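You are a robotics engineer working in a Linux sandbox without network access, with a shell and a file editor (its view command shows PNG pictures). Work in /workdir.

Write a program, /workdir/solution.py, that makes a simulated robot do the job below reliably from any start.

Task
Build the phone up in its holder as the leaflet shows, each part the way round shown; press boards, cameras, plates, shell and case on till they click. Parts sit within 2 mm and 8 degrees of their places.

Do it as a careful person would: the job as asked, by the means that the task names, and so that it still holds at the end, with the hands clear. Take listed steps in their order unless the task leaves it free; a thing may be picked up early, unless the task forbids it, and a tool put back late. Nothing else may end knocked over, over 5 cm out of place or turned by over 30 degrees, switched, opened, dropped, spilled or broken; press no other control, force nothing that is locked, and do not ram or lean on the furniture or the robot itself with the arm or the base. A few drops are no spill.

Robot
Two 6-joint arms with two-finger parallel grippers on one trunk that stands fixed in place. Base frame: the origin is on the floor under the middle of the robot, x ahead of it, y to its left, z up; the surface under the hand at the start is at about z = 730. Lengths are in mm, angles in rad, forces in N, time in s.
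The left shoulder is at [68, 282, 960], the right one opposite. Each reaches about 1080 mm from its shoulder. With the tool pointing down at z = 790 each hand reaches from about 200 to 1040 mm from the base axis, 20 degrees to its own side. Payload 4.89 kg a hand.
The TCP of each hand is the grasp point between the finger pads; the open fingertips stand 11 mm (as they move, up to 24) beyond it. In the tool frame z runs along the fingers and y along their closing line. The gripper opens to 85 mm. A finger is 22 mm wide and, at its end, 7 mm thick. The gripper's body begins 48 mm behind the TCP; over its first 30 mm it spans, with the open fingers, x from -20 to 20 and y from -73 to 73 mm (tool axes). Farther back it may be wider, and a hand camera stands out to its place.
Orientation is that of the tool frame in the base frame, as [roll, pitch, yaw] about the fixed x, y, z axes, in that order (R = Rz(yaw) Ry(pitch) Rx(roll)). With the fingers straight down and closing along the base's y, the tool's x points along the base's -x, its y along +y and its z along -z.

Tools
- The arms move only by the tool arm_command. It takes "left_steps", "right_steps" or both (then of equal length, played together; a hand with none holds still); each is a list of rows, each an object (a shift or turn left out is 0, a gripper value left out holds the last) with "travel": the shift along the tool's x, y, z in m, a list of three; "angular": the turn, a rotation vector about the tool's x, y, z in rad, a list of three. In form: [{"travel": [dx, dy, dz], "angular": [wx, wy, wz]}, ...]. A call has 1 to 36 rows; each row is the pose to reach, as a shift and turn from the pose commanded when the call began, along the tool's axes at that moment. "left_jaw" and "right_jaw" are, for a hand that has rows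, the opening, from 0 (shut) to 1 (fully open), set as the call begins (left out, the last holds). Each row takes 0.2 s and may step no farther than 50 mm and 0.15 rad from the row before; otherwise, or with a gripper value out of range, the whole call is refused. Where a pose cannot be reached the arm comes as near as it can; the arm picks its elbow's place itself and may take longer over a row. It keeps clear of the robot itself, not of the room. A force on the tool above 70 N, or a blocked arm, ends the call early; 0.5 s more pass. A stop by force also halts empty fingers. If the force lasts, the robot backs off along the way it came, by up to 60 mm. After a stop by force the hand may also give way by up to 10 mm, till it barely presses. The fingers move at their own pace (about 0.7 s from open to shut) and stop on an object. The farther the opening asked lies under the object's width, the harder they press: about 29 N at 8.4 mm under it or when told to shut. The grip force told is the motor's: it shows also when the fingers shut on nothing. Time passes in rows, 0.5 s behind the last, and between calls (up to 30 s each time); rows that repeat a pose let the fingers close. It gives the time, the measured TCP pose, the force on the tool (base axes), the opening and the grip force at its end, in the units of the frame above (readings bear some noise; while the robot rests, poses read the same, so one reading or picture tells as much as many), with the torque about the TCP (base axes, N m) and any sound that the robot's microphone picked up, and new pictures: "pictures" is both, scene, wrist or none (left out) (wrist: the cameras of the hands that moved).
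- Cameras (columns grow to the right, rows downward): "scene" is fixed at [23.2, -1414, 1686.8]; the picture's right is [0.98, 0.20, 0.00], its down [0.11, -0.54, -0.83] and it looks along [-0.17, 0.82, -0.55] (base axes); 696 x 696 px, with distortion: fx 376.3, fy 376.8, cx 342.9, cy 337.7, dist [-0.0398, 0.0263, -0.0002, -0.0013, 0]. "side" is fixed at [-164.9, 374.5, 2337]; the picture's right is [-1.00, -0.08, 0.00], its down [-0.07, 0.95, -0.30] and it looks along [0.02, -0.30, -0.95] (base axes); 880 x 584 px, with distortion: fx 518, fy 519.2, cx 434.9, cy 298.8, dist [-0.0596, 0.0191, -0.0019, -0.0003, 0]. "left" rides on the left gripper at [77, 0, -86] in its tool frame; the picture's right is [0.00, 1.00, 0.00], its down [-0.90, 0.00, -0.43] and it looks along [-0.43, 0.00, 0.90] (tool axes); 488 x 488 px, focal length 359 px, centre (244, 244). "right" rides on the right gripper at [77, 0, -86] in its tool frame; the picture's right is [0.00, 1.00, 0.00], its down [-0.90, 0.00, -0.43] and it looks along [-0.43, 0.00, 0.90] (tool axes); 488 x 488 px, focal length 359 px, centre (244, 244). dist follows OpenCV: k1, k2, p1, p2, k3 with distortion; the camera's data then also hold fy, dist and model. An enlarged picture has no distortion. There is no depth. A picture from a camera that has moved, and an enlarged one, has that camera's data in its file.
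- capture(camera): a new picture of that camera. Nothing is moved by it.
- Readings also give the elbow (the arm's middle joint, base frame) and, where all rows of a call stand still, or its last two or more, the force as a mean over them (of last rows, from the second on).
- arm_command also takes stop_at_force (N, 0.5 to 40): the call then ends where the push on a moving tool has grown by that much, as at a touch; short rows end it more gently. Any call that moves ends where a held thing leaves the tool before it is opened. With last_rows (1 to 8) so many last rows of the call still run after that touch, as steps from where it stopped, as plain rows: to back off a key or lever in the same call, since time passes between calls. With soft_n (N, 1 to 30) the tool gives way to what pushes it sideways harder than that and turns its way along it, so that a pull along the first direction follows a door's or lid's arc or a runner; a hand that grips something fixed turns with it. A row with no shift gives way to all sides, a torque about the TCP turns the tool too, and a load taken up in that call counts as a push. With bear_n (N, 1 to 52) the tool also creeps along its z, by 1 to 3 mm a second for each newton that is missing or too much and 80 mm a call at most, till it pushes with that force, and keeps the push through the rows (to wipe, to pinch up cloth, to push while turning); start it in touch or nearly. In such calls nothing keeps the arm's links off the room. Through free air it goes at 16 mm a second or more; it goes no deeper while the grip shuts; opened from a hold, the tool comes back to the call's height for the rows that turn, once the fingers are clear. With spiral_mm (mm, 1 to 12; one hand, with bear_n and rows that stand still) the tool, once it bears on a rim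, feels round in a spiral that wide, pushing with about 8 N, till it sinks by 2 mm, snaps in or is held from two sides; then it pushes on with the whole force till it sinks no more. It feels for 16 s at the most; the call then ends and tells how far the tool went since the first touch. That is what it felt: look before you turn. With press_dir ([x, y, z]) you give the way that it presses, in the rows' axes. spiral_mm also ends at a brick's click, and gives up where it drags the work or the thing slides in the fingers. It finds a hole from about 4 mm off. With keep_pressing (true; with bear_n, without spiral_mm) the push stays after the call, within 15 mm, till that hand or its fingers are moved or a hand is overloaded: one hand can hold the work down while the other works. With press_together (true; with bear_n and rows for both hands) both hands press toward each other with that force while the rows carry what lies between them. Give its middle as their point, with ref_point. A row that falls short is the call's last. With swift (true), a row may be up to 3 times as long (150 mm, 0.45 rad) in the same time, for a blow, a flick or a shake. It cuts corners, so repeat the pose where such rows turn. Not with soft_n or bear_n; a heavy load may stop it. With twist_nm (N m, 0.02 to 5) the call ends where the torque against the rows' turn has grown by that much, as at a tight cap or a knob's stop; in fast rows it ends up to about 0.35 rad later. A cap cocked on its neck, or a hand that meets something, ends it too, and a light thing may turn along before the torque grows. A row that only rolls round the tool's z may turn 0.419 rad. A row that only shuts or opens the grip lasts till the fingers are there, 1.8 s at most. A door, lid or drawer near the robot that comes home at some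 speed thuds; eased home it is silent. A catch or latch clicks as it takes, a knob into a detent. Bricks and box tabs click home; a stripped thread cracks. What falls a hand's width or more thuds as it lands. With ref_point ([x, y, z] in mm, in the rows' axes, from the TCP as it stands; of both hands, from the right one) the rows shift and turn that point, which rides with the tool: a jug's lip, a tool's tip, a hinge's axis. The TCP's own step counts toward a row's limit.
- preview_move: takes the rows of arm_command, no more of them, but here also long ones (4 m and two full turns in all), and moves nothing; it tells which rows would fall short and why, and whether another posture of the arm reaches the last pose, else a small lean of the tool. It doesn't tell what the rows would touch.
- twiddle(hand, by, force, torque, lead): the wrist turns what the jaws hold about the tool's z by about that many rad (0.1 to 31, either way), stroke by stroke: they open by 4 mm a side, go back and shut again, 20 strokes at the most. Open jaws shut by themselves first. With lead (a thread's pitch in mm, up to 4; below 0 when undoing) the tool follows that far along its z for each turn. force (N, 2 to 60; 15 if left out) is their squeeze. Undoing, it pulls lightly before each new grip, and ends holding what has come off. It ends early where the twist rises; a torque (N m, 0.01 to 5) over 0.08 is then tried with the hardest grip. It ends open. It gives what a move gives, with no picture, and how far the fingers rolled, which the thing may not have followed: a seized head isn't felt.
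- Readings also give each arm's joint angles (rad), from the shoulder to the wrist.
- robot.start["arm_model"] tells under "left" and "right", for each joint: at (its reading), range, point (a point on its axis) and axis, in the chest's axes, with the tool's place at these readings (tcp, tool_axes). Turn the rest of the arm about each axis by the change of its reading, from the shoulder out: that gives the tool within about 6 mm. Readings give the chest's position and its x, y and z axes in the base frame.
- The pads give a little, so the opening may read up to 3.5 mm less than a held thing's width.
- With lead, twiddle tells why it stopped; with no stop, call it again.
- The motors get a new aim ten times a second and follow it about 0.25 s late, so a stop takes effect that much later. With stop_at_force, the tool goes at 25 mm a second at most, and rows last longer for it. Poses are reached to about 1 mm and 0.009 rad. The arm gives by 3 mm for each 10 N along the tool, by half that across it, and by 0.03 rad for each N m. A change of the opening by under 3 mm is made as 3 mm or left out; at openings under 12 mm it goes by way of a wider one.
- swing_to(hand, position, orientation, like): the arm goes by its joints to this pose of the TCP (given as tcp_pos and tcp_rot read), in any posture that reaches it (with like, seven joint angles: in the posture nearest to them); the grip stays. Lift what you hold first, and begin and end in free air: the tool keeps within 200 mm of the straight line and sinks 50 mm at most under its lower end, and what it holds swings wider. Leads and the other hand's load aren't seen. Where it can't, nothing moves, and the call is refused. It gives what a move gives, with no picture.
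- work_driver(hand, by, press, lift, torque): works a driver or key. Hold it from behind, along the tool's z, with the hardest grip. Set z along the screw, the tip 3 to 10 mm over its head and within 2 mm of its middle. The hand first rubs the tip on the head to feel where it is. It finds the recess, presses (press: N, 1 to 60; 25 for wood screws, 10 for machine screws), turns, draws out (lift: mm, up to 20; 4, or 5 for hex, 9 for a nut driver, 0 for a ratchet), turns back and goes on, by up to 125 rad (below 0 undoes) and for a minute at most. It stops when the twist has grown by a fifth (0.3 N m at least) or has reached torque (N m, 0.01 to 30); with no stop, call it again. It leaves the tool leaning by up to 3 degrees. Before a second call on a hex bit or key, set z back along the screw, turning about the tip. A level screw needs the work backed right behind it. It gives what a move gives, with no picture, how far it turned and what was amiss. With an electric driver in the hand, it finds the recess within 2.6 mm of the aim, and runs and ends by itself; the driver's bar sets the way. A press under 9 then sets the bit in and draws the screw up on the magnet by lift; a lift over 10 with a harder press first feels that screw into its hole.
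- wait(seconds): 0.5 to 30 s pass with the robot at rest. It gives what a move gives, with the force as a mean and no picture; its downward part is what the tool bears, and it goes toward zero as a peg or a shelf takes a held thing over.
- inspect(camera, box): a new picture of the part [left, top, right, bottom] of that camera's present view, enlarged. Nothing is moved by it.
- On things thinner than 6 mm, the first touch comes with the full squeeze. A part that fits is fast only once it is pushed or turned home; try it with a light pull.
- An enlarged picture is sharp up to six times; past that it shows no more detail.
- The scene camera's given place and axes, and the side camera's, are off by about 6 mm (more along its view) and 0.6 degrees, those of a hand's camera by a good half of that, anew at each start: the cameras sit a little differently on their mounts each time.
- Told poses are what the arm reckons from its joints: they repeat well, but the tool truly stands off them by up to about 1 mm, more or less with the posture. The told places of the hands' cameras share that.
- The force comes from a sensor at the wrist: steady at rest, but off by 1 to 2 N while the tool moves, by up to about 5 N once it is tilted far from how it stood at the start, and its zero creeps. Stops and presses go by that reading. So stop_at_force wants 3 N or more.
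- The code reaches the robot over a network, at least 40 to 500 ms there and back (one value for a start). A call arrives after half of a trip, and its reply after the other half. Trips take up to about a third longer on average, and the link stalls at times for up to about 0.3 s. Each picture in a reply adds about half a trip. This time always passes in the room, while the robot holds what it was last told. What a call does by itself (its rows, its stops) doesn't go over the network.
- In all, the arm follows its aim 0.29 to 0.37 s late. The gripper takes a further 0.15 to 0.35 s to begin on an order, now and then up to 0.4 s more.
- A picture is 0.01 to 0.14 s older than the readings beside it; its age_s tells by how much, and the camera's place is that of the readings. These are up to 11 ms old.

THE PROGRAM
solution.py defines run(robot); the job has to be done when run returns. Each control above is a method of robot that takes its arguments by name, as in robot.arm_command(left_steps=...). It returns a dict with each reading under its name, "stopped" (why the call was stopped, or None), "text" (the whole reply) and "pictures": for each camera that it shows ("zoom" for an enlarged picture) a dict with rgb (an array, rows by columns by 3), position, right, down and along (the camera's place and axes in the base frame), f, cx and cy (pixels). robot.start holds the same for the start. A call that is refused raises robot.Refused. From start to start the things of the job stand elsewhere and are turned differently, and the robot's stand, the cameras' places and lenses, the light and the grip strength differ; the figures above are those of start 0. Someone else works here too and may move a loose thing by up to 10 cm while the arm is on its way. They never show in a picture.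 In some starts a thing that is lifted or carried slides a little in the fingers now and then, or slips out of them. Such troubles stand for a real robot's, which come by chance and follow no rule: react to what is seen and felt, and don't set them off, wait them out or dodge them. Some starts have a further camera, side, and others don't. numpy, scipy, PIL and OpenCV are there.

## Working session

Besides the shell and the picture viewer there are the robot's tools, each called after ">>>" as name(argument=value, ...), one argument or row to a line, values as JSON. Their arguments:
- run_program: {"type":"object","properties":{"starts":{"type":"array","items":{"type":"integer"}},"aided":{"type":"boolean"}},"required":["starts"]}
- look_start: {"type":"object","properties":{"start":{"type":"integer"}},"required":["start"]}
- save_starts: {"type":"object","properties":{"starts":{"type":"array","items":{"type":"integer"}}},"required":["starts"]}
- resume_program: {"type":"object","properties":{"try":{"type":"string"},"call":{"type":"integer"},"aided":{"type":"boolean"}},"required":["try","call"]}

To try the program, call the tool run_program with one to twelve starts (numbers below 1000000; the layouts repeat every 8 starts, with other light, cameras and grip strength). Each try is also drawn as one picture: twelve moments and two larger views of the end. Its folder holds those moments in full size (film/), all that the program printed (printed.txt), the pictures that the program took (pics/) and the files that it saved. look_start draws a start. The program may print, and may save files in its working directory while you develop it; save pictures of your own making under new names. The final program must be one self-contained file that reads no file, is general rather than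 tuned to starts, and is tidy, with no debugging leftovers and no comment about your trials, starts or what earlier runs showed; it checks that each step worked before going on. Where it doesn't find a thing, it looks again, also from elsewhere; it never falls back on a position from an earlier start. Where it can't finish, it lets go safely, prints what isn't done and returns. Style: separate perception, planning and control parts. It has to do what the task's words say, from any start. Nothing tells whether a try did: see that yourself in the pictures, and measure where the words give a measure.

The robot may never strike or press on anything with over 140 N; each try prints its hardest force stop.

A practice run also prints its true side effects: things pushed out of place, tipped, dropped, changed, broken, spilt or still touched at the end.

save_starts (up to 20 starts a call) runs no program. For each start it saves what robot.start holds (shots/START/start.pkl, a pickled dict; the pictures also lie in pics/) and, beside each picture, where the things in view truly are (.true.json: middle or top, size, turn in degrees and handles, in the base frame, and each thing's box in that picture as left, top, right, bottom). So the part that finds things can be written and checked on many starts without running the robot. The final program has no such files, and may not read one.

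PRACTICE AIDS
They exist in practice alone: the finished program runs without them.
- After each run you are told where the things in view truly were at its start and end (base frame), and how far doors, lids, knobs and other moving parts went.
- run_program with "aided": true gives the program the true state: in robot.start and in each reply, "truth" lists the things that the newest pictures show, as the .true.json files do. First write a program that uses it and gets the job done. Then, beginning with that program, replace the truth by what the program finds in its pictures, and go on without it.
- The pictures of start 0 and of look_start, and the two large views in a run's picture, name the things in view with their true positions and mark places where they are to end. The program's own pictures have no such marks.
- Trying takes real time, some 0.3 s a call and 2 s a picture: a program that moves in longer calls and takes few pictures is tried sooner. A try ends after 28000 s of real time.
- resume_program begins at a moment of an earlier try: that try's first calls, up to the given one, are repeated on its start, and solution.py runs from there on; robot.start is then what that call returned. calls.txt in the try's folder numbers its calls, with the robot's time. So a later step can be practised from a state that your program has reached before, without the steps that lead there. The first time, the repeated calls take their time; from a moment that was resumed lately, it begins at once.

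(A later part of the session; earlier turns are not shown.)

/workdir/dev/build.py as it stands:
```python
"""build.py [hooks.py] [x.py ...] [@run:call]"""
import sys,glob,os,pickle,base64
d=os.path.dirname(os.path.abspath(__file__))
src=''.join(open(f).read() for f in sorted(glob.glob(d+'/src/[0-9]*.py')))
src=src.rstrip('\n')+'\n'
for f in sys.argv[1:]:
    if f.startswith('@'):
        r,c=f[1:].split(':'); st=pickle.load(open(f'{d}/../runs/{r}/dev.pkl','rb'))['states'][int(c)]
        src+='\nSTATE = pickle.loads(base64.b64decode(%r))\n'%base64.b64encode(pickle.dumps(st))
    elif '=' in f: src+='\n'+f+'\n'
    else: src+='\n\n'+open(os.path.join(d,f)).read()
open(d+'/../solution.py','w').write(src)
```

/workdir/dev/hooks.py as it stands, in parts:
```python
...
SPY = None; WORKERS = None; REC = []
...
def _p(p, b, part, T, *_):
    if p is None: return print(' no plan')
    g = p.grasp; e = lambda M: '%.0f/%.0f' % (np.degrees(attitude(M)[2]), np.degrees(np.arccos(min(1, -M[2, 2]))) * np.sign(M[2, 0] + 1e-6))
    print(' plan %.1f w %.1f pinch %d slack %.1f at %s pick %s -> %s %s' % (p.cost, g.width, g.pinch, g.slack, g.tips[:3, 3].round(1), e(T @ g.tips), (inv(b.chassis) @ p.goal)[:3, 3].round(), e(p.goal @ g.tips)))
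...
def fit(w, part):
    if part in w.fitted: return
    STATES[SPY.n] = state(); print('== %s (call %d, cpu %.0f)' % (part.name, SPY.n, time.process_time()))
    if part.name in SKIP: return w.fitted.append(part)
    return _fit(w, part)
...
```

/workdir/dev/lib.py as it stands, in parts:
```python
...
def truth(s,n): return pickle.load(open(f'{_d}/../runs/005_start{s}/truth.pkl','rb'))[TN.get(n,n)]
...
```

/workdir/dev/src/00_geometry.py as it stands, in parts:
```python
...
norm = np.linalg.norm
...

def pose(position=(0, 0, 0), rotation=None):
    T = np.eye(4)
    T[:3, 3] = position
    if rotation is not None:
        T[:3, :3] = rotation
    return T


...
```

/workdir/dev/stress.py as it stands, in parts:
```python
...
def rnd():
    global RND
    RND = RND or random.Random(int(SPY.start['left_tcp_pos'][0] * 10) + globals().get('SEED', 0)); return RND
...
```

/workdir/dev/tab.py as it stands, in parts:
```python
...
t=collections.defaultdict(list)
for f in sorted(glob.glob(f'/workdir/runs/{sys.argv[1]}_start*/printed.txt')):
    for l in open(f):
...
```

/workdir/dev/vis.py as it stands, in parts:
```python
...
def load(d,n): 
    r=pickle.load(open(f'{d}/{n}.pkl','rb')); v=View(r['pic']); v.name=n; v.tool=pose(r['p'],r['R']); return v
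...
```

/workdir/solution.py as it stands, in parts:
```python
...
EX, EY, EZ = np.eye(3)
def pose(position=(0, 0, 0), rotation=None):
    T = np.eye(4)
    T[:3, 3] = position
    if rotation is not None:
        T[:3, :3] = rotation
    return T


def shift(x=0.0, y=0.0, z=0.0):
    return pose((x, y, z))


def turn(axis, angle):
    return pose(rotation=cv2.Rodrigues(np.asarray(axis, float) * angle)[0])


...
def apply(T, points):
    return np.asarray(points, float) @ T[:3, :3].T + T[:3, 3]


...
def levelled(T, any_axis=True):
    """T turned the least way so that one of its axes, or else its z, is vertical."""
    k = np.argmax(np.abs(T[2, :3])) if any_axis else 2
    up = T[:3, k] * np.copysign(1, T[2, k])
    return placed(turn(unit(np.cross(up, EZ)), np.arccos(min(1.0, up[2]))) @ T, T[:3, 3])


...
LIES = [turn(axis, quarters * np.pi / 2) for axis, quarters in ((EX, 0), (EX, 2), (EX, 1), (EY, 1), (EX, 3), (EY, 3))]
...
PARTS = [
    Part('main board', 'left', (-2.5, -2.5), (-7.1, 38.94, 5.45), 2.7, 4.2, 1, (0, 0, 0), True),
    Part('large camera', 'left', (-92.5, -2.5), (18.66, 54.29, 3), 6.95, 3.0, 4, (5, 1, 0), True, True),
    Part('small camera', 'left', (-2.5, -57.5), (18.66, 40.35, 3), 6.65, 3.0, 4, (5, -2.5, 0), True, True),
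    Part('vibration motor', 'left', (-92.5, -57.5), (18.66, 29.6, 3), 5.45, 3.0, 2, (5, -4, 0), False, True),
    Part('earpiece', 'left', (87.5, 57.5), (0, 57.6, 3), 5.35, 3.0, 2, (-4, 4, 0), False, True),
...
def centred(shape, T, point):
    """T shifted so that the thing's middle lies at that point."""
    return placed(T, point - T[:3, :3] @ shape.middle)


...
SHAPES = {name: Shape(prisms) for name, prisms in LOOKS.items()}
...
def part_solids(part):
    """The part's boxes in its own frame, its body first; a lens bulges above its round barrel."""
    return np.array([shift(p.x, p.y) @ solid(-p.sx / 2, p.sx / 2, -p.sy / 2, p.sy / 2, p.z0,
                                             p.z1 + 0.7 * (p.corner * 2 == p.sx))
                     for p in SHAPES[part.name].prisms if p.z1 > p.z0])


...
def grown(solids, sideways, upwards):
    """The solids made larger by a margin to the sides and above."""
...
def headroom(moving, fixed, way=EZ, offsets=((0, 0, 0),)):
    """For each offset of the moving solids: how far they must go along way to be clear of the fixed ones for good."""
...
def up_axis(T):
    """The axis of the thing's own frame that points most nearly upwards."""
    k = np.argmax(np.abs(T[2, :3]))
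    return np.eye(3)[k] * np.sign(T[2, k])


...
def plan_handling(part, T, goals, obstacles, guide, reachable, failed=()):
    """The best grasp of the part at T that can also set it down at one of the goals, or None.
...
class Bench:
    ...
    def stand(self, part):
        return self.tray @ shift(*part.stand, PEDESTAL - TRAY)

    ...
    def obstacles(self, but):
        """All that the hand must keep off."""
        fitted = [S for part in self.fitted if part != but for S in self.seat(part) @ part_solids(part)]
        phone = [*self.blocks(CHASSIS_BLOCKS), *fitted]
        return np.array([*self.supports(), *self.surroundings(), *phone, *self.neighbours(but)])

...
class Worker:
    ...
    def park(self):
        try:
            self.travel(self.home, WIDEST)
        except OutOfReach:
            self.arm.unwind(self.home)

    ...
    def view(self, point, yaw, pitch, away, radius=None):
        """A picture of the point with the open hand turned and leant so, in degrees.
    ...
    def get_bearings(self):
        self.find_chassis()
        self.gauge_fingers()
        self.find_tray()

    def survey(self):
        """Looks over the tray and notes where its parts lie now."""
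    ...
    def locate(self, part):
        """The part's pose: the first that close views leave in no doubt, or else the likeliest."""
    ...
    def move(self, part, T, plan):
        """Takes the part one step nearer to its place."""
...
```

>>> run_program(
  starts=[96,97,98,99,100,101,102,103,104,105,106,107],
)

```text
start 96: the program ran to its end; ended at 1071 s after 658 calls; force stops 0; side effects: none; picture: runs/043_start96/film.png
truly, at the start (base frame, mm): earpiece middle [583.0, 247.0, 736.0], turned -97.0 degrees; loudspeaker middle [481.0, 217.0, 736.0], turned -92.0 degrees; lithium battery middle [630.0, -165.0, 743.0], turned -90.0 degrees; sim carrier middle [630.0, -250.0, 741.0], turned -90.0 degrees; main board middle [530.0, 195.0, 741.0], turned -90.0 degrees; board shield middle [602.0, 197.0, 739.0], turned -95.0 degrees; large camera middle [440.0, 195.0, 744.0], turned -90.0 degrees; charging board middle [606.0, 156.0, 739.0], turned -92.0 degrees; antenna plate middle [530.0, 255.0, 741.0], turned -90.0 degrees; rear shell middle [440.0, -200.0, 743.0], turned -90.0 degrees; bumper case middle [536.0, -212.0, 745.0], turned -96.0 degrees; precision driver middle [662.0, 351.0, 795.0], turned -90.0 degrees; precision driver middle [626.0, 351.0, 795.0], turned -90.0 degrees; precision driver middle [662.0, 387.0, 795.0], turned -90.0 degrees; precision driver middle [626.0, 387.0, 795.0], turned -90.0 degrees; precision driver middle [662.0, 423.0, 795.0], turned -90.0 degrees
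truly, at the end (base frame, mm): earpiece middle [581.0, 58.0, 756.0], turned -89.0 degrees; loudspeaker middle [593.0, -50.0, 756.0], turned -89.0 degrees; lithium battery middle [580.0, -7.0, 756.0], turned -90.0 degrees; main board middle [573.0, 39.0, 757.0], turned -90.0 degrees; board shield middle [573.0, 39.0, 760.0], turned -90.0 degrees; large camera middle [599.0, 54.0, 757.0], turned -91.0 degrees; charging board middle [567.0, -50.0, 755.0], turned -89.0 degrees; antenna plate middle [580.0, -50.0, 760.0], turned -90.0 degrees; rear shell middle [580.0, 0.0, 759.0], turned -90.0 degrees; bumper case middle [580.0, 0.0, 758.0], turned -90.0 degrees; precision driver middle [626.0, 387.0, 795.0], turned -90.0 degrees; precision driver middle [626.0, 423.0, 795.0], turned -90.0 degrees; precision driver middle [626.0, 351.0, 795.0], turned -90.0 degrees; precision driver middle [626.0, 459.0, 795.0], turned -90.0 degrees; bit ring middle [435.0, 405.0, 741.0], turned -90.0 degrees; precision driver middle [662.0, 387.0, 795.0], turned -90.0 degrees
Trying again: the right arm was stopped in row 11 (right hand): the held thing left the tool.

start 97: the program ran to its end; ended at 1075 s after 609 calls; force stops 0; side effects: none; picture: runs/043_start97/film.png
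truly, at the start (base frame, mm): vibration motor middle [440.0, 140.0, 743.0], turned -90.0 degrees; earpiece middle [579.0, 247.0, 736.0], turned -91.0 degrees; loudspeaker middle [476.0, 223.0, 736.0], turned -93.0 degrees; lithium battery middle [633.0, -168.0, 743.0], turned -86.0 degrees; sim carrier middle [618.0, -241.0, 738.0], turned -76.0 degrees; main board middle [530.0, 210.0, 740.0], turned -89.0 degrees; board shield middle [594.0, 203.0, 738.0], turned -105.0 degrees; large camera middle [440.0, 195.0, 744.0], turned -90.0 degrees; small camera middle [530.0, 140.0, 743.0], turned -90.0 degrees; charging board middle [621.0, 156.0, 739.0], turned -90.0 degrees; antenna plate middle [530.0, 255.0, 741.0], turned -90.0 degrees; rear shell middle [440.0, -200.0, 743.0], turned -90.0 degrees; bumper case middle [535.0, -200.0, 745.0], turned -90.0 degrees; precision driver middle [626.0, 351.0, 795.0], turned -90.0 degrees; precision driver middle [626.0, 387.0, 795.0], turned -90.0 degrees; precision driver middle [662.0, 351.0, 795.0], turned -90.0 degrees
truly, at the end (base frame, mm): vibration motor middle [599.0, 29.0, 756.0], turned -90.0 degrees; earpiece middle [581.0, 57.0, 756.0], turned -90.0 degrees; loudspeaker middle [592.0, -51.0, 756.0], turned -90.0 degrees; lithium battery middle [580.0, -8.0, 756.0], turned -90.0 degrees; sim carrier middle [563.0, 39.0, 753.0], turned -90.0 degrees; main board middle [573.0, 39.0, 757.0], turned -91.0 degrees; board shield middle [573.0, 39.0, 760.0], turned -90.0 degrees; large camera middle [599.0, 54.0, 757.0], turned -90.0 degrees; small camera middle [599.0, 40.0, 756.0], turned -91.0 degrees; charging board middle [567.0, -51.0, 755.0], turned -89.0 degrees; antenna plate middle [580.0, -51.0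, 760.0], turned -89.0 degrees; rear shell middle [580.0, 0.0, 759.0], turned -90.0 degrees; bumper case middle [580.0, 0.0, 758.0], turned -90.0 degrees; precision driver middle [626.0, 387.0, 795.0], turned -90.0 degrees; precision driver middle [626.0, 423.0, 795.0], turned -90.0 degrees; precision driver middle [626.0, 351.0, 795.0], turned -90.0 degrees

start 98: the program ran to its end; ended at 1113 s after 578 calls; force stops 0; side effects: none; picture: runs/043_start98/film.png
truly, at the start (base frame, mm): vibration motor middle [440.0, 140.0, 743.0], turned -90.0 degrees; earpiece middle [585.0, 151.0, 736.0], turned -110.0 degrees; loudspeaker middle [480.0, 189.0, 736.0], turned -81.0 degrees; lithium battery middle [630.0, -165.0, 743.0], turned -90.0 degrees; sim carrier middle [634.0, -238.0, 737.0], turned -104.0 degrees; main board middle [549.0, 197.0, 740.0], turned -84.0 degrees; board shield middle [620.0, 195.0, 741.0], turned -90.0 degrees; large camera middle [440.0, 195.0, 744.0], turned -90.0 degrees; small camera middle [530.0, 140.0, 743.0], turned -90.0 degrees; charging board middle [620.0, 140.0, 742.0], turned -90.0 degrees; antenna plate middle [549.0, 256.0, 741.0], turned -90.0 degrees; rear shell middle [440.0, -200.0, 743.0], turned -90.0 degrees; bumper case middle [535.0, -200.0, 745.0], turned -90.0 degrees; precision driver middle [626.0, 351.0, 795.0], turned -90.0 degrees; precision driver middle [662.0, 351.0, 795.0], turned -90.0 degrees; precision driver middle [626.0, 387.0, 795.0], turned -90.0 degrees
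truly, at the end (base frame, mm): vibration motor middle [599.0, 30.0, 756.0], turned -90.0 degrees; earpiece middle [581.0, 58.0, 756.0], turned -88.0 degrees; loudspeaker middle [592.0, -51.0, 756.0], turned -90.0 degrees; lithium battery middle [580.0, -8.0, 756.0], turned -90.0 degrees; main board middle [573.0, 39.0, 757.0], turned -90.0 degrees; board shield middle [573.0, 39.0, 760.0], turned -90.0 degrees; large camera middle [599.0, 54.0, 757.0], turned -90.0 degrees; small camera middle [599.0, 40.0, 756.0], turned -89.0 degrees; charging board middle [567.0, -51.0, 755.0], turned -89.0 degrees; antenna plate middle [580.0, -51.0, 760.0], turned -90.0 degrees; rear shell middle [580.0, 0.0, 759.0], turned -90.0 degrees; bumper case middle [580.0, 0.0, 758.0], turned -90.0 degrees; precision driver middle [626.0, 387.0, 795.0], turned -90.0 degrees; precision driver middle [626.0, 423.0, 795.0], turned -90.0 degrees; precision driver middle [626.0, 351.0, 795.0], turned -90.0 degrees; precision driver middle [626.0, 459.0, 795.0], turned -90.0 degrees
Trying again: the left arm was stopped in row 6 (left hand): the held thing left the tool.

start 99: the program ran to its end; ended at 1577 s after 753 calls; force stops 0; side effects: none; picture: runs/043_start99/film.png
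truly, at the start (base frame, mm): vibration motor middle [440.0, 140.0, 743.0], turned -90.0 degrees; earpiece middle [620.0, 255.0, 743.0], turned -90.0 degrees; loudspeaker middle [434.0, 238.0, 736.0], turned -90.0 degrees; lithium battery middle [630.0, -165.0, 743.0], turned -90.0 degrees; sim carrier middle [632.0, -238.0, 737.0], turned -99.0 degrees; main board middle [530.0, 195.0, 741.0], turned -90.0 degrees; board shield middle [619.0, 206.0, 740.0], turned -86.0 degrees; large camera middle [440.0, 195.0, 744.0], turned -90.0 degrees; small camera middle [530.0, 140.0, 743.0], turned -90.0 degrees; charging board middle [579.0, 166.0, 735.0], turned -93.0 degrees; antenna plate middle [565.0, 255.0, 738.0], turned -90.0 degrees; rear shell middle [440.0, -200.0, 743.0], turned -90.0 degrees; bumper case middle [535.0, -200.0, 745.0], turned -90.0 degrees; precision driver middle [626.0, 351.0, 795.0], turned -90.0 degrees; precision driver middle [626.0, 387.0, 795.0], turned -90.0 degrees; precision driver middle [662.0, 351.0, 795.0], turned -90.0 degrees
truly, at the end (base frame, mm): vibration motor middle [599.0, 30.0, 756.0], turned -91.0 degrees; earpiece middle [581.0, 58.0, 756.0], turned -90.0 degrees; loudspeaker middle [593.0, -50.0, 756.0], turned -90.0 degrees; lithium battery middle [580.0, -8.0, 756.0], turned -90.0 degrees; sim carrier middle [563.0, 39.0, 753.0], turned -90.0 degrees; main board middle [573.0, 39.0, 757.0], turned -90.0 degrees; board shield middle [573.0, 39.0, 760.0], turned -90.0 degrees; large camera middle [599.0, 54.0, 757.0], turned -91.0 degrees; small camera middle [599.0, 40.0, 756.0], turned -92.0 degrees; charging board middle [567.0, -50.0, 755.0], turned -91.0 degrees; antenna plate middle [580.0, -50.0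, 760.0], turned -90.0 degrees; rear shell middle [580.0, 0.0, 759.0], turned -90.0 degrees; bumper case middle [580.0, 0.0, 758.0], turned -90.0 degrees; precision driver middle [626.0, 387.0, 795.0], turned -90.0 degrees; precision driver middle [626.0, 423.0, 795.0], turned -90.0 degrees; precision driver middle [626.0, 351.0, 795.0], turned -90.0 degrees
Trying again: the left arm was stopped in row 6 (left hand): the held thing left the tool.

start 100: the program ran to its end; ended at 1130 s after 630 calls; force stops 0; side effects: none; picture: runs/043_start100/film.png
truly, at the start (base frame, mm): earpiece middle [595.0, 258.0, 736.0], turned -86.0 degrees; loudspeaker middle [461.0, 239.0, 736.0], turned -93.0 degrees; lithium battery middle [630.0, -165.0, 743.0], turned -90.0 degrees; sim carrier middle [620.0, -252.0, 740.0], turned -85.0 degrees; main board middle [530.0, 195.0, 741.0], turned -90.0 degrees; board shield middle [616.0, 216.0, 738.0], turned -79.0 degrees; large camera middle [440.0, 195.0, 744.0], turned -90.0 degrees; small camera middle [617.0, 140.0, 743.0], turned -95.0 degrees; charging board middle [582.0, 159.0, 735.0], turned -64.0 degrees; antenna plate middle [531.0, 239.0, 738.0], turned -100.0 degrees; rear shell middle [440.0, -200.0, 743.0], turned -90.0 degrees; bumper case middle [535.0, -200.0, 745.0], turned -90.0 degrees; precision driver middle [626.0, 351.0, 795.0], turned -90.0 degrees; precision driver middle [662.0, 351.0, 795.0], turned -90.0 degrees; precision driver middle [626.0, 387.0, 795.0], turned -90.0 degrees; precision driver middle [662.0, 387.0, 795.0], turned -90.0 degrees
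truly, at the end (base frame, mm): earpiece middle [580.0, 58.0, 756.0], turned -91.0 degrees; loudspeaker middle [592.0, -50.0, 756.0], turned -92.0 degrees; lithium battery middle [580.0, -7.0, 756.0], turned -90.0 degrees; sim carrier middle [563.0, 39.0, 753.0], turned -90.0 degrees; main board middle [573.0, 39.0, 757.0], turned -90.0 degrees; board shield middle [573.0, 39.0, 760.0], turned -90.0 degrees; small camera middle [599.0, 40.0, 756.0], turned -90.0 degrees; charging board middle [567.0, -50.0, 755.0], turned -89.0 degrees; antenna plate middle [580.0, -50.0, 760.0], turned -90.0 degrees; rear shell middle [580.0, 0.0, 759.0], turned -90.0 degrees; bumper case middle [580.0, 0.0, 758.0], turned -90.0 degrees; precision driver middle [626.0, 387.0, 795.0], turned -90.0 degrees; precision driver middle [626.0, 423.0, 795.0], turned -90.0 degrees; precision driver middle [626.0, 351.0, 795.0], turned -90.0 degrees; precision driver middle [626.0, 459.0, 795.0], turned -90.0 degrees; bit ring middle [435.0, 405.0, 741.0], turned -90.0 degrees

start 101: the program ran to its end; ended at 958 s after 578 calls; force stops 0; side effects: none; picture: runs/043_start101/film.png
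truly, at the start (base frame, mm): vibration motor middle [440.0, 140.0, 743.0], turned -90.0 degrees; earpiece middle [607.0, 250.0, 738.0], turned -61.0 degrees; loudspeaker middle [475.0, 192.0, 736.0], turned -97.0 degrees; lithium battery middle [630.0, -165.0, 743.0], turned -90.0 degrees; sim carrier middle [630.0, -250.0, 741.0], turned -90.0 degrees; main board middle [530.0, 177.0, 739.0], turned -91.0 degrees; board shield middle [620.0, 179.0, 738.0], turned -94.0 degrees; large camera middle [440.0, 195.0, 744.0], turned -90.0 degrees; small camera middle [530.0, 140.0, 743.0], turned -90.0 degrees; charging board middle [620.0, 140.0, 742.0], turned -90.0 degrees; antenna plate middle [530.0, 255.0, 741.0], turned -90.0 degrees; rear shell middle [440.0, -200.0, 743.0], turned -90.0 degrees; bumper case middle [535.0, -200.0, 745.0], turned -90.0 degrees; precision driver middle [626.0, 351.0, 795.0], turned -90.0 degrees; precision driver middle [626.0, 387.0, 795.0], turned -90.0 degrees; precision driver middle [662.0, 351.0, 795.0], turned -90.0 degrees
truly, at the end (base frame, mm): vibration motor middle [599.0, 30.0, 756.0], turned -90.0 degrees; earpiece middle [580.0, 57.0, 756.0], turned -90.0 degrees; loudspeaker middle [592.0, -51.0, 756.0], turned -90.0 degrees; lithium battery middle [580.0, -8.0, 756.0], turned -90.0 degrees; sim carrier middle [563.0, 39.0, 753.0], turned -90.0 degrees; main board middle [573.0, 39.0, 757.0], turned -91.0 degrees; board shield middle [573.0, 39.0, 760.0], turned -90.0 degrees; large camera middle [599.0, 54.0, 757.0], turned -90.0 degrees; small camera middle [599.0, 40.0, 756.0], turned -89.0 degrees; charging board middle [567.0, -50.0, 755.0], turned -91.0 degrees; antenna plate middle [580.0, -50.0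, 760.0], turned -90.0 degrees; rear shell middle [580.0, 0.0, 759.0], turned -90.0 degrees; bumper case middle [580.0, 0.0, 758.0], turned -90.0 degrees; precision driver middle [626.0, 387.0, 795.0], turned -90.0 degrees; precision driver middle [626.0, 423.0, 795.0], turned -90.0 degrees; precision driver middle [626.0, 351.0, 795.0], turned -90.0 degrees

start 102: the program ran to its end; ended at 1093 s after 669 calls; force stops 0; side effects: none; picture: runs/043_start102/film.png
truly, at the start (base frame, mm): earpiece middle [622.0, 241.0, 736.0], turned 91.0 degrees; loudspeaker middle [445.0, 238.0, 736.0], turned -91.0 degrees; lithium battery middle [630.0, -165.0, 743.0], turned -90.0 degrees; sim carrier middle [632.0, -249.0, 741.0], turned -95.0 degrees; main board middle [540.0, 194.0, 741.0], turned -91.0 degrees; board shield middle [613.0, 195.0, 741.0], turned -91.0 degrees; large camera middle [440.0, 195.0, 744.0], turned -90.0 degrees; small camera middle [530.0, 140.0, 743.0], turned -90.0 degrees; charging board middle [620.0, 140.0, 742.0], turned -90.0 degrees; antenna plate middle [530.0, 255.0, 741.0], turned -90.0 degrees; rear shell middle [440.0, -200.0, 743.0], turned -90.0 degrees; bumper case middle [528.0, -204.0, 745.0], turned -86.0 degrees; precision driver middle [626.0, 351.0, 795.0], turned -90.0 degrees; precision driver middle [662.0, 351.0, 795.0], turned -90.0 degrees; precision driver middle [626.0, 387.0, 795.0], turned -90.0 degrees; precision driver middle [662.0, 387.0, 795.0], turned -90.0 degrees
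truly, at the end (base frame, mm): earpiece middle [580.0, 58.0, 756.0], turned -90.0 degrees; loudspeaker middle [593.0, -51.0, 756.0], turned -90.0 degrees; lithium battery middle [580.0, -7.0, 756.0], turned -90.0 degrees; main board middle [573.0, 39.0, 757.0], turned -90.0 degrees; board shield middle [573.0, 39.0, 760.0], turned -90.0 degrees; large camera middle [599.0, 54.0, 757.0], turned -90.0 degrees; small camera middle [599.0, 40.0, 756.0], turned -90.0 degrees; charging board middle [567.0, -51.0, 755.0], turned -91.0 degrees; antenna plate middle [580.0, -51.0, 760.0], turned -89.0 degrees; rear shell middle [580.0, 0.0, 759.0], turned -90.0 degrees; bumper case middle [580.0, 0.0, 758.0], turned -90.0 degrees; precision driver middle [626.0, 387.0, 795.0], turned -90.0 degrees; precision driver middle [626.0, 423.0, 795.0], turned -90.0 degrees; precision driver middle [626.0, 351.0, 795.0], turned -90.0 degrees; precision driver middle [626.0, 459.0, 795.0], turned -90.0 degrees; spare bit middle [548.0, 392.0, 748.0], turned -90.0 degrees
Trying again: the right arm was stopped in row 5 (right hand): the held thing left the tool.
Trying again: the right arm was stopped in row 14 (right hand): the held thing left the tool.

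start 103: the program ran to its end; ended at 1137 s after 616 calls; force stops 0; side effects: none; picture: runs/043_start103/film.png
truly, at the start (base frame, mm): earpiece middle [631.0, 241.0, 736.0], turned -119.0 degrees; loudspeaker middle [477.0, 224.0, 736.0], turned -88.0 degrees; lithium battery middle [630.0, -165.0, 743.0], turned -90.0 degrees; sim carrier middle [636.0, -251.0, 741.0], turned -93.0 degrees; main board middle [529.0, 195.0, 741.0], turned -88.0 degrees; board shield middle [618.0, 197.0, 741.0], turned -87.0 degrees; large camera middle [440.0, 195.0, 744.0], turned -90.0 degrees; charging board middle [578.0, 149.0, 735.0], turned -80.0 degrees; antenna plate middle [530.0, 255.0, 741.0], turned -90.0 degrees; rear shell middle [440.0, -200.0, 743.0], turned -90.0 degrees; bumper case middle [541.0, -203.0, 745.0], turned -93.0 degrees; precision driver middle [662.0, 351.0, 795.0], turned -90.0 degrees; precision driver middle [626.0, 351.0, 795.0], turned -90.0 degrees; precision driver middle [662.0, 387.0, 795.0], turned -90.0 degrees; precision driver middle [626.0, 387.0, 795.0], turned -90.0 degrees; precision driver middle [662.0, 423.0, 795.0], turned -90.0 degrees
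truly, at the end (base frame, mm): earpiece middle [580.0, 57.0, 756.0], turned -89.0 degrees; lithium battery middle [580.0, -8.0, 756.0], turned -89.0 degrees; main board middle [573.0, 39.0, 757.0], turned -89.0 degrees; board shield middle [573.0, 39.0, 760.0], turned -90.0 degrees; large camera middle [599.0, 54.0, 757.0], turned -90.0 degrees; charging board middle [567.0, -50.0, 755.0], turned -90.0 degrees; antenna plate middle [580.0, -50.0, 760.0], turned -90.0 degrees; rear shell middle [580.0, 0.0, 759.0], turned -90.0 degrees; bumper case middle [580.0, 0.0, 758.0], turned -90.0 degrees; precision driver middle [626.0, 387.0, 795.0], turned -90.0 degrees; precision driver middle [626.0, 423.0, 795.0], turned -90.0 degrees; precision driver middle [626.0, 351.0, 795.0], turned -90.0 degrees; precision driver middle [626.0, 459.0, 795.0], turned -90.0 degrees; spare bit middle [548.0, 392.0, 748.0], turned -90.0 degrees; precision driver middle [662.0, 387.0, 795.0], turned -90.0 degrees; bit ring middle [435.0, 405.0, 741.0], turned -90.0 degrees

start 104: the program ran to its end; ended at 1019 s after 600 calls; force stops 0; side effects: none; picture: runs/043_start104/film.png
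truly, at the start (base frame, mm): vibration motor middle [440.0, 140.0, 743.0], turned -90.0 degrees; earpiece middle [583.0, 247.0, 736.0], turned -97.0 degrees; loudspeaker middle [481.0, 217.0, 736.0], turned -92.0 degrees; lithium battery middle [630.0, -165.0, 743.0], turned -90.0 degrees; sim carrier middle [630.0, -250.0, 741.0], turned -90.0 degrees; main board middle [530.0, 195.0, 741.0], turned -90.0 degrees; board shield middle [602.0, 197.0, 739.0], turned -95.0 degrees; large camera middle [440.0, 195.0, 744.0], turned -90.0 degrees; small camera middle [530.0, 140.0, 743.0], turned -90.0 degrees; charging board middle [606.0, 156.0, 739.0], turned -92.0 degrees; antenna plate middle [530.0, 255.0, 741.0], turned -90.0 degrees; rear shell middle [440.0, -200.0, 743.0], turned -90.0 degrees; bumper case middle [536.0, -212.0, 745.0], turned -96.0 degrees; precision driver middle [626.0, 351.0, 795.0], turned -90.0 degrees; precision driver middle [626.0, 387.0, 795.0], turned -90.0 degrees; precision driver middle [662.0, 351.0, 795.0], turned -90.0 degrees
truly, at the end (base frame, mm): vibration motor middle [599.0, 29.0, 756.0], turned -90.0 degrees; earpiece middle [581.0, 57.0, 756.0], turned -90.0 degrees; loudspeaker middle [592.0, -51.0, 756.0], turned -89.0 degrees; lithium battery middle [580.0, -7.0, 756.0], turned -90.0 degrees; main board middle [573.0, 39.0, 757.0], turned -90.0 degrees; board shield middle [573.0, 39.0, 760.0], turned -90.0 degrees; large camera middle [599.0, 54.0, 757.0], turned -91.0 degrees; small camera middle [599.0, 40.0, 756.0], turned -93.0 degrees; charging board middle [567.0, -50.0, 755.0], turned -90.0 degrees; antenna plate middle [580.0, -50.0, 760.0], turned -91.0 degrees; rear shell middle [580.0, 0.0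, 759.0], turned -90.0 degrees; bumper case middle [580.0, 0.0, 758.0], turned -90.0 degrees; precision driver middle [626.0, 387.0, 795.0], turned -90.0 degrees; precision driver middle [626.0, 423.0, 795.0], turned -90.0 degrees; precision driver middle [626.0, 351.0, 795.0], turned -90.0 degrees; precision driver middle [626.0, 459.0, 795.0], turned -90.0 degrees
Trying again: the earpiece no longer lies where it was.

start 105: the program ran to its end; ended at 1088 s after 605 calls; force stops 0; side effects: none; picture: runs/043_start105/film.png
truly, at the start (base frame, mm): vibration motor middle [440.0, 140.0, 743.0], turned -90.0 degrees; earpiece middle [579.0, 247.0, 736.0], turned -91.0 degrees; loudspeaker middle [476.0, 223.0, 736.0], turned -93.0 degrees; lithium battery middle [633.0, -168.0, 743.0], turned -86.0 degrees; sim carrier middle [618.0, -241.0, 738.0], turned -76.0 degrees; main board middle [530.0, 210.0, 740.0], turned -89.0 degrees; board shield middle [594.0, 203.0, 738.0], turned -105.0 degrees; large camera middle [440.0, 195.0, 744.0], turned -90.0 degrees; small camera middle [530.0, 140.0, 743.0], turned -90.0 degrees; charging board middle [621.0, 156.0, 739.0], turned -90.0 degrees; antenna plate middle [530.0, 255.0, 741.0], turned -90.0 degrees; rear shell middle [440.0, -200.0, 743.0], turned -90.0 degrees; bumper case middle [535.0, -200.0, 745.0], turned -90.0 degrees; precision driver middle [626.0, 351.0, 795.0], turned -90.0 degrees; precision driver middle [662.0, 351.0, 795.0], turned -90.0 degrees; precision driver middle [626.0, 387.0, 795.0], turned -90.0 degrees
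truly, at the end (base frame, mm): vibration motor middle [599.0, 30.0, 756.0], turned -93.0 degrees; earpiece middle [580.0, 58.0, 756.0], turned -90.0 degrees; loudspeaker middle [592.0, -50.0, 756.0], turned -90.0 degrees; sim carrier middle [563.0, 39.0, 753.0], turned -90.0 degrees; main board middle [573.0, 39.0, 757.0], turned -90.0 degrees; board shield middle [573.0, 39.0, 760.0], turned -90.0 degrees; large camera middle [599.0, 54.0, 757.0], turned -89.0 degrees; small camera middle [599.0, 40.0, 756.0], turned -90.0 degrees; charging board middle [567.0, -50.0, 755.0], turned -91.0 degrees; antenna plate middle [580.0, -50.0, 760.0], turned -89.0 degrees; rear shell middle [580.0, 0.0, 759.0], turned -90.0 degrees; bumper case middle [580.0, 0.0, 758.0], turned -90.0 degrees; precision driver middle [626.0, 387.0, 795.0], turned -90.0 degrees; precision driver middle [626.0, 423.0, 795.0], turned -90.0 degrees; precision driver middle [626.0, 351.0, 795.0], turned -90.0 degrees; precision driver middle [626.0, 459.0, 795.0], turned -90.0 degrees

start 106: the program ran to its end; ended at 967 s after 572 calls; force stops 0; side effects: none; picture: runs/043_start106/film.png
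truly, at the start (base frame, mm): earpiece middle [585.0, 151.0, 736.0], turned -110.0 degrees; loudspeaker middle [480.0, 189.0, 736.0], turned -81.0 degrees; lithium battery middle [630.0, -165.0, 743.0], turned -90.0 degrees; sim carrier middle [634.0, -238.0, 737.0], turned -104.0 degrees; main board middle [549.0, 197.0, 740.0], turned -84.0 degrees; board shield middle [620.0, 195.0, 741.0], turned -90.0 degrees; large camera middle [440.0, 195.0, 744.0], turned -90.0 degrees; small camera middle [530.0, 140.0, 743.0], turned -90.0 degrees; charging board middle [620.0, 140.0, 742.0], turned -90.0 degrees; antenna plate middle [549.0, 255.0, 741.0], turned -90.0 degrees; rear shell middle [440.0, -200.0, 743.0], turned -90.0 degrees; bumper case middle [535.0, -200.0, 745.0], turned -90.0 degrees; precision driver middle [626.0, 351.0, 795.0], turned -90.0 degrees; precision driver middle [662.0, 351.0, 795.0], turned -90.0 degrees; precision driver middle [626.0, 387.0, 795.0], turned -90.0 degrees; precision driver middle [662.0, 387.0, 795.0], turned -90.0 degrees
truly, at the end (base frame, mm): earpiece middle [580.0, 58.0, 756.0], turned -90.0 degrees; loudspeaker middle [592.0, -50.0, 756.0], turned -90.0 degrees; lithium battery middle [581.0, -7.0, 756.0], turned -90.0 degrees; sim carrier middle [563.0, 39.0, 753.0], turned -90.0 degrees; main board middle [573.0, 39.0, 757.0], turned -90.0 degrees; board shield middle [573.0, 39.0, 760.0], turned -90.0 degrees; large camera middle [599.0, 54.0, 757.0], turned -90.0 degrees; small camera middle [599.0, 40.0, 756.0], turned -93.0 degrees; charging board middle [567.0, -50.0, 755.0], turned -92.0 degrees; antenna plate middle [580.0, -50.0, 760.0], turned -90.0 degrees; rear shell middle [580.0, 0.0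, 759.0], turned -90.0 degrees; bumper case middle [580.0, 0.0, 758.0], turned -90.0 degrees; precision driver middle [626.0, 387.0, 795.0], turned -90.0 degrees; precision driver middle [626.0, 423.0, 795.0], turned -90.0 degrees; precision driver middle [626.0, 351.0, 795.0], turned -90.0 degrees; precision driver middle [626.0, 459.0, 795.0], turned -90.0 degrees
Trying again: the right arm was stopped in row 4 (right hand): the held thing left the tool.

start 107: the program ran to its end; ended at 1026 s after 626 calls; force stops 0; side effects: none; picture: runs/043_start107/film.png
truly, at the start (base frame, mm): vibration motor middle [440.0, 140.0, 743.0], turned -90.0 degrees; earpiece middle [620.0, 255.0, 743.0], turned -90.0 degrees; loudspeaker middle [434.0, 238.0, 736.0], turned -90.0 degrees; lithium battery middle [630.0, -165.0, 743.0], turned -90.0 degrees; sim carrier middle [632.0, -238.0, 737.0], turned -99.0 degrees; main board middle [530.0, 195.0, 741.0], turned -90.0 degrees; board shield middle [619.0, 206.0, 740.0], turned -86.0 degrees; large camera middle [440.0, 195.0, 744.0], turned -90.0 degrees; small camera middle [530.0, 140.0, 743.0], turned -90.0 degrees; charging board middle [579.0, 166.0, 735.0], turned -93.0 degrees; antenna plate middle [565.0, 255.0, 738.0], turned -90.0 degrees; rear shell middle [440.0, -200.0, 743.0], turned -90.0 degrees; bumper case middle [535.0, -200.0, 745.0], turned -90.0 degrees; precision driver middle [626.0, 351.0, 795.0], turned -90.0 degrees; precision driver middle [662.0, 351.0, 795.0], turned -90.0 degrees; precision driver middle [626.0, 387.0, 795.0], turned -90.0 degrees
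truly, at the end (base frame, mm): vibration motor middle [599.0, 30.0, 756.0], turned -89.0 degrees; earpiece middle [580.0, 58.0, 756.0], turned -89.0 degrees; loudspeaker middle [592.0, -50.0, 756.0], turned -90.0 degrees; lithium battery middle [580.0, -8.0, 756.0], turned -90.0 degrees; main board middle [573.0, 39.0, 757.0], turned -90.0 degrees; board shield middle [573.0, 39.0, 760.0], turned -90.0 degrees; large camera middle [599.0, 54.0, 757.0], turned -90.0 degrees; small camera middle [599.0, 40.0, 756.0], turned -89.0 degrees; charging board middle [567.0, -51.0, 755.0], turned -89.0 degrees; antenna plate middle [580.0, -51.0, 760.0], turned -90.0 degrees; rear shell middle [580.0, 0.0, 759.0], turned -90.0 degrees; bumper case middle [580.0, 0.0, 758.0], turned -90.0 degrees; precision driver middle [626.0, 387.0, 795.0], turned -90.0 degrees; precision driver middle [626.0, 423.0, 795.0], turned -90.0 degrees; precision driver middle [626.0, 351.0, 795.0], turned -90.0 degrees; precision driver middle [626.0, 459.0, 795.0], turned -90.0 degrees
Trying again: the fingers did not close on the SIM carrier.
```

```bash
cd /workdir && cp solution.py dev/final_043.py; ls runs/043_start96 | head; ls runs/043_start96/pics | tail -4; tail -32 runs/043_start96/calls.txt | cut -c1-170; cat dev/show.py; grep -n "def picfile" -A12 dev/lib.py
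```

```text
calls.txt
film
film.png
pics
printed.txt
solution.py
701_zoom.json
701_zoom.png
703_zoom.json
703_zoom.png
627 1016.9 s inspect
628 1018.7 s arm_command
629 1020.0 s arm_command
630 1021.9 s arm_command
631 1024.0 s arm_command
632 1024.0 s inspect
633 1025.5 s arm_command
634 1030.3 s arm_command
635 1030.4 s inspect
636 1031.5 s arm_command
637 1032.8 s arm_command
638 1034.3 s arm_command
639 1035.6 s arm_command
640 1037.9 s arm_command
641 1039.2 s arm_command
642 1040.2 s arm_command
643 1044.5 s arm_command
644 1044.6 s inspect
645 1046.7 s arm_command
646 1046.8 s inspect
647 1049.5 s arm_command
648 1050.8 s arm_command
649 1053.3 s arm_command
650 1056.6 s arm_command
651 1057.7 s arm_command
652 1059.2 s arm_command
653 1062.7 s arm_command
654 1063.8 s arm_command
655 1064.9 s arm_command
656 1068.2 s arm_command
657 1069.3 s arm_command
658 1070.5 s arm_command
"""show.py size cols run:call,call ...: overlays of the records at these calls"""
from lib import *
ims=[]
for a in sys.argv[3:]:
    r,want=a.split(':'); r=r.replace('_','_start'); want=[int(c) for c in want.split(',')]; done=set()
    for e in recs(r)[::-1][::-1]:
        if e['calls'][-1] in want and (e['calls'][-1],e['kind']) not in done:
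            done.add((e['calls'][-1],e['kind']))
            for k,c in enumerate(e['calls']):
                ims.append(label(overlay(rview(r,e,k),[(SHAPES[e['part']],e['out'])]),'%s %d %s'%(r[9:],c,e['kind'])))
sheet(ims,int(sys.argv[2]),'a',int(sys.argv[1]))
35:def picfile(r,n):
36-    calls=[int(l.split()[0]) for l in open(rundir(r)+'/calls.txt') if 'inspect' in l or 'capture' in l]
37-    files=sorted((f for f in glob.glob(rundir(r)+'/pics/*.png') if not os.path.basename(f).startswith('000')),key=lambda f:int(os.path.basename(f).split('_')[0]))
38-    return files[calls.index(n)-(len(calls)-len(files))]
39-def rectify(v,F,a,b,s=20,grid=1):
40-    """the plane z=0 of frame F, x range a (to the right), y range b (upwards)"""
41-    X,Y=np.meshgrid(np.arange(a[0],a[1],1/s),np.arange(b[1],b[0],-1/s)); px=v.project(apply(F,np.dstack([X,Y,0*X]))).astype(np.float32)
42-    im=cv2.remap(v.rgb,px[...,0],px[...,1],cv2.INTER_CUBIC).astype(float); im=np.ascontiguousarray((np.clip(im/np.percentile(im,99.5),0,1)**.7*255).astype(np.uint8))
43-    for x in range(int(np.ceil(a[0])),int(a[1]),grid):
44-        u=int((x-a[0])*s); cv2.line(im,(u,0),(u,14 if x%5==0 else 6),(255,0,0),1)
45-        if x%5==0: cv2.putText(im,str(x),(u-8,28),0,.45,(255,0,0),1)
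46-    for y in range(int(np.ceil(b[0])),int(b[1]),grid):
47-        u=int((b[1]-y)*s); cv2.line(im,(0,u),(14 if y%5==0 else 6,u),(255,0,0),1)
```

```bash
cd /workdir && cat > dev/verify.py <<'EOF'
"""verify.py RUN: per start, the program's own last pictures aimed at some seats -> pics/v.png"""
import sys,glob,json,os,numpy as np,cv2
T=dict(small=(599,40.3,757),motor=(599,29.6,756),shield=(573,39,760),speaker=(592,-51,756),battery=(580,-8,756),slot=(551.4,39,753.5))
rows=[]; S=104
for d in sorted(glob.glob(f'/workdir/runs/{sys.argv[1]}_start*'),key=lambda s:int(s.split('start')[1])):
    js=sorted((f for f in glob.glob(d+'/pics/*_zoom.json')),key=lambda f:int(os.path.basename(f).split('_')[0])); data=[json.load(open(f)) for f in js]
    row=[]
    for k,p in T.items():
        def miss(j):
            j=j.get('camera',j) if isinstance(j.get('camera'),dict) else j
            q=np.array([j['right'],j['down'],j['along']])@(np.array(p)-j['position']); px=q[:2]/q[2]*j['f']+(j['cx'],j['cy'])
            return np.linalg.norm(px-244)*q[2]/j['f']+100*(q[2]<185)+100*(j['f']<1200 and k!='battery')
        c=[f for f,j in zip(js,data) if miss(j)<4.5]
        im=cv2.resize(cv2.imread(c[-1][:-4]+'png')[::-1,::-1],(S,S),interpolation=cv2.INTER_AREA) if c else np.zeros((S,S,3),np.uint8)
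        cv2.putText(im,d.split('start')[1]+' '+k,(2,11),0,.38,(0,255,255),1); row.append(im)
    rows.append(np.hstack(row))
while len(rows)%2: rows.append(0*rows[0])
h=len(rows)//2; cv2.imwrite('/workdir/pics/v.png',np.hstack([np.vstack(rows[:h]),np.vstack(rows[h:])]))
EOF
python3 dev/verify.py 043
```

```text
(no output)
```

View /workdir/pics/v.png

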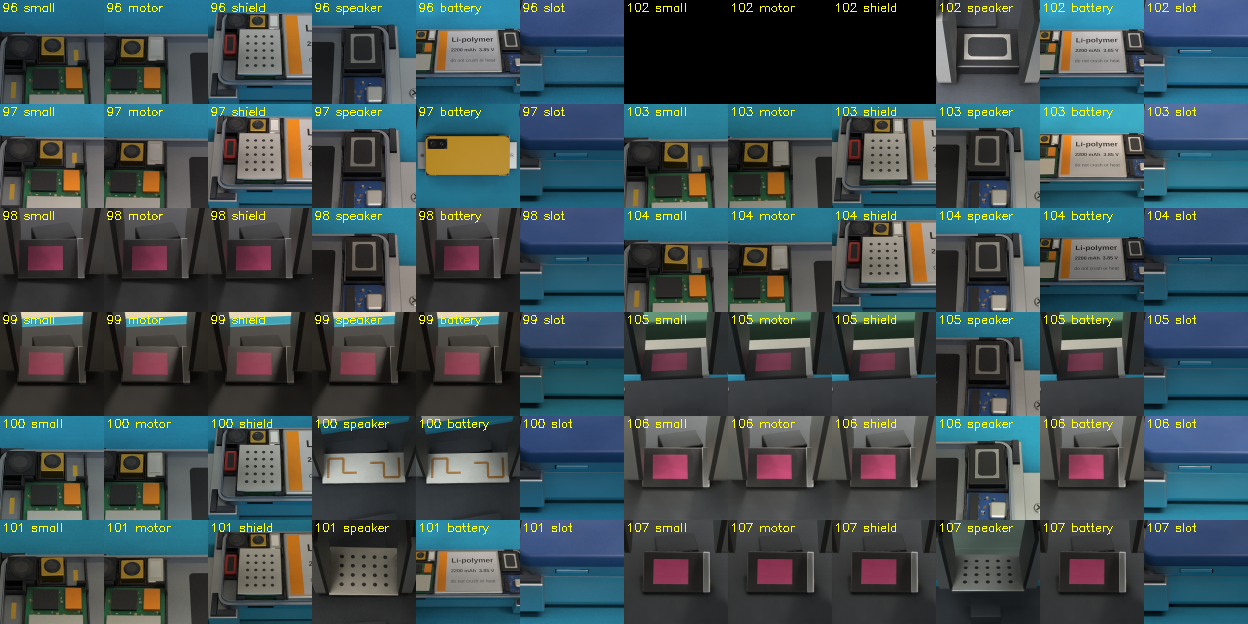

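```bash
cd /workdir && sed -i 's|\*q\[2\]/j\[.f.\]+100|*abs(q[2])/j["f"]+100|; s|im=cv2.resize(cv2.imread(c\[-1\]\[:-4\]+.png.)\[::-1,::-1\]|m=130*(k=="slot")+1; im=cv2.resize(cv2.imread(c[-1][:-4]+"png")[::-1,::-1][m:-m,m:-m]|' dev/verify.py && python3 dev/verify.py 043
```

```text
(no output)
```

View /workdir/pics/v.png

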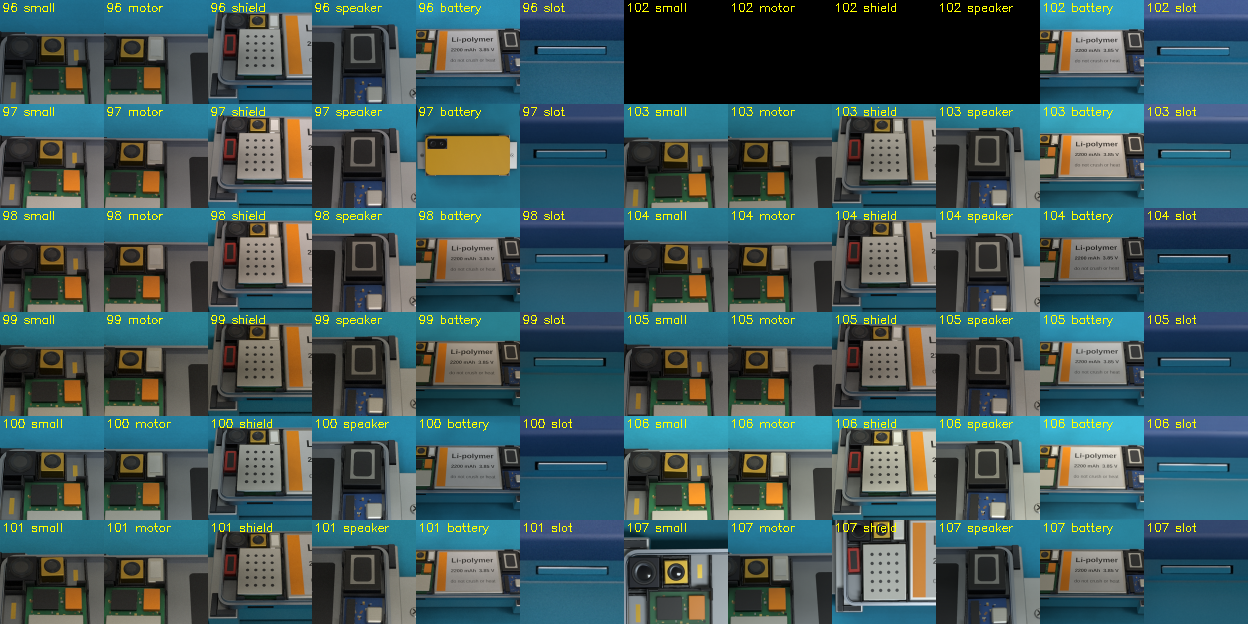

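```bash
cd /workdir; grep -h "^== flip" runs/0*/printed.txt | sort | uniq -c; grep -l "^== flip" runs/0*/printed.txt | cut -d/ -f2 | tr '\n' ' '
```

```text
     13 == flip SIM carrier
     13 == flip antenna plate
     13 == flip board shield
      6 == flip charging board
      6 == flip loudspeaker
      6 == flip main board
025_start0 025_start5 025_start6 027_start0 027_start5 027_start6 028_start1 028_start14 028_start2 028_start3 028_start4 028_start7 034_start10 034_start13 034_start15 034_start8 
```

```bash
cd /workdir && cat > dev/x11.py <<'EOF'
TUMBLE = ('large camera', 'small camera', 'vibration motor')
def tumble(w, part, times):
    b, shape = w.bench, SHAPES[part.name]
    for k in range(times + 2):
        T = w.locate(part); O = b.obstacles(part); up = up_axis(T)[2]
        if 1 - up >= times: break
        last = 1 - up + 1 >= times; lie = pose(rotation=levelled(T)[:3, :3]); goals = []
        for _ in range(300):
            R = turn(EZ, rnd().uniform(0, 6.28)) @ rnd().choice(LIES)
            if round(R[2, 2]) != up - 1: continue
            p = apply(b.tray, (np.clip(part.stand[0] + rnd().uniform(-45, 45), -120, 120), np.clip(part.stand[1] + rnd().uniform(-45, 45), -70, 70), 0))
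            G = centred(shape, R, p); G = shift(z=p[2] + 0.3 - apply(G, shape.corners)[:, 2].min()) @ G
            if headroom(grown(G @ part_solids(part), 1 if last else 12, 0), O)[0] <= 0: goals.append((G, rnd().random()))
        plan = plan_handling(part, T, goals[:40], O, 3, b.reachable); _p(plan, b, part, T)
        if plan is None: break
        try: w.move(part, T, plan)
        except Trouble as t: print('tumble:', t)
    t = next((v for n, v in SPY.truth.items() if n == part.name), None)
    print('-- tumbled', part.name, 'up', up_axis(b.loose[part]), t and {k: v for k, v in t.items() if k in ('middle', 'size')})
def experiment(workers, fitted):
    w = workers['left']; w.get_bearings(); w.survey()
    for part in PARTS:
        if part.name in TUMBLE:
            print('== tumble', part.name)
            try: tumble(w, part, rnd().choice((1, 1, 2)))
            except Trouble as t: print('tumble failed', t)
    w.bench.loose, w.bench.sighted, w.bench.failed = {}, [], []
    for part in PARTS[:4]: w.fit(part)
    w.view(apply(w.bench.chassis, (18, 42, 6)), 0, 25, 200, 25); w.park()
EOF
python3 dev/build.py hooks.py stress.py x11.py CAP=800 && python3 -c "import solution"
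```

```text
(no output)
```

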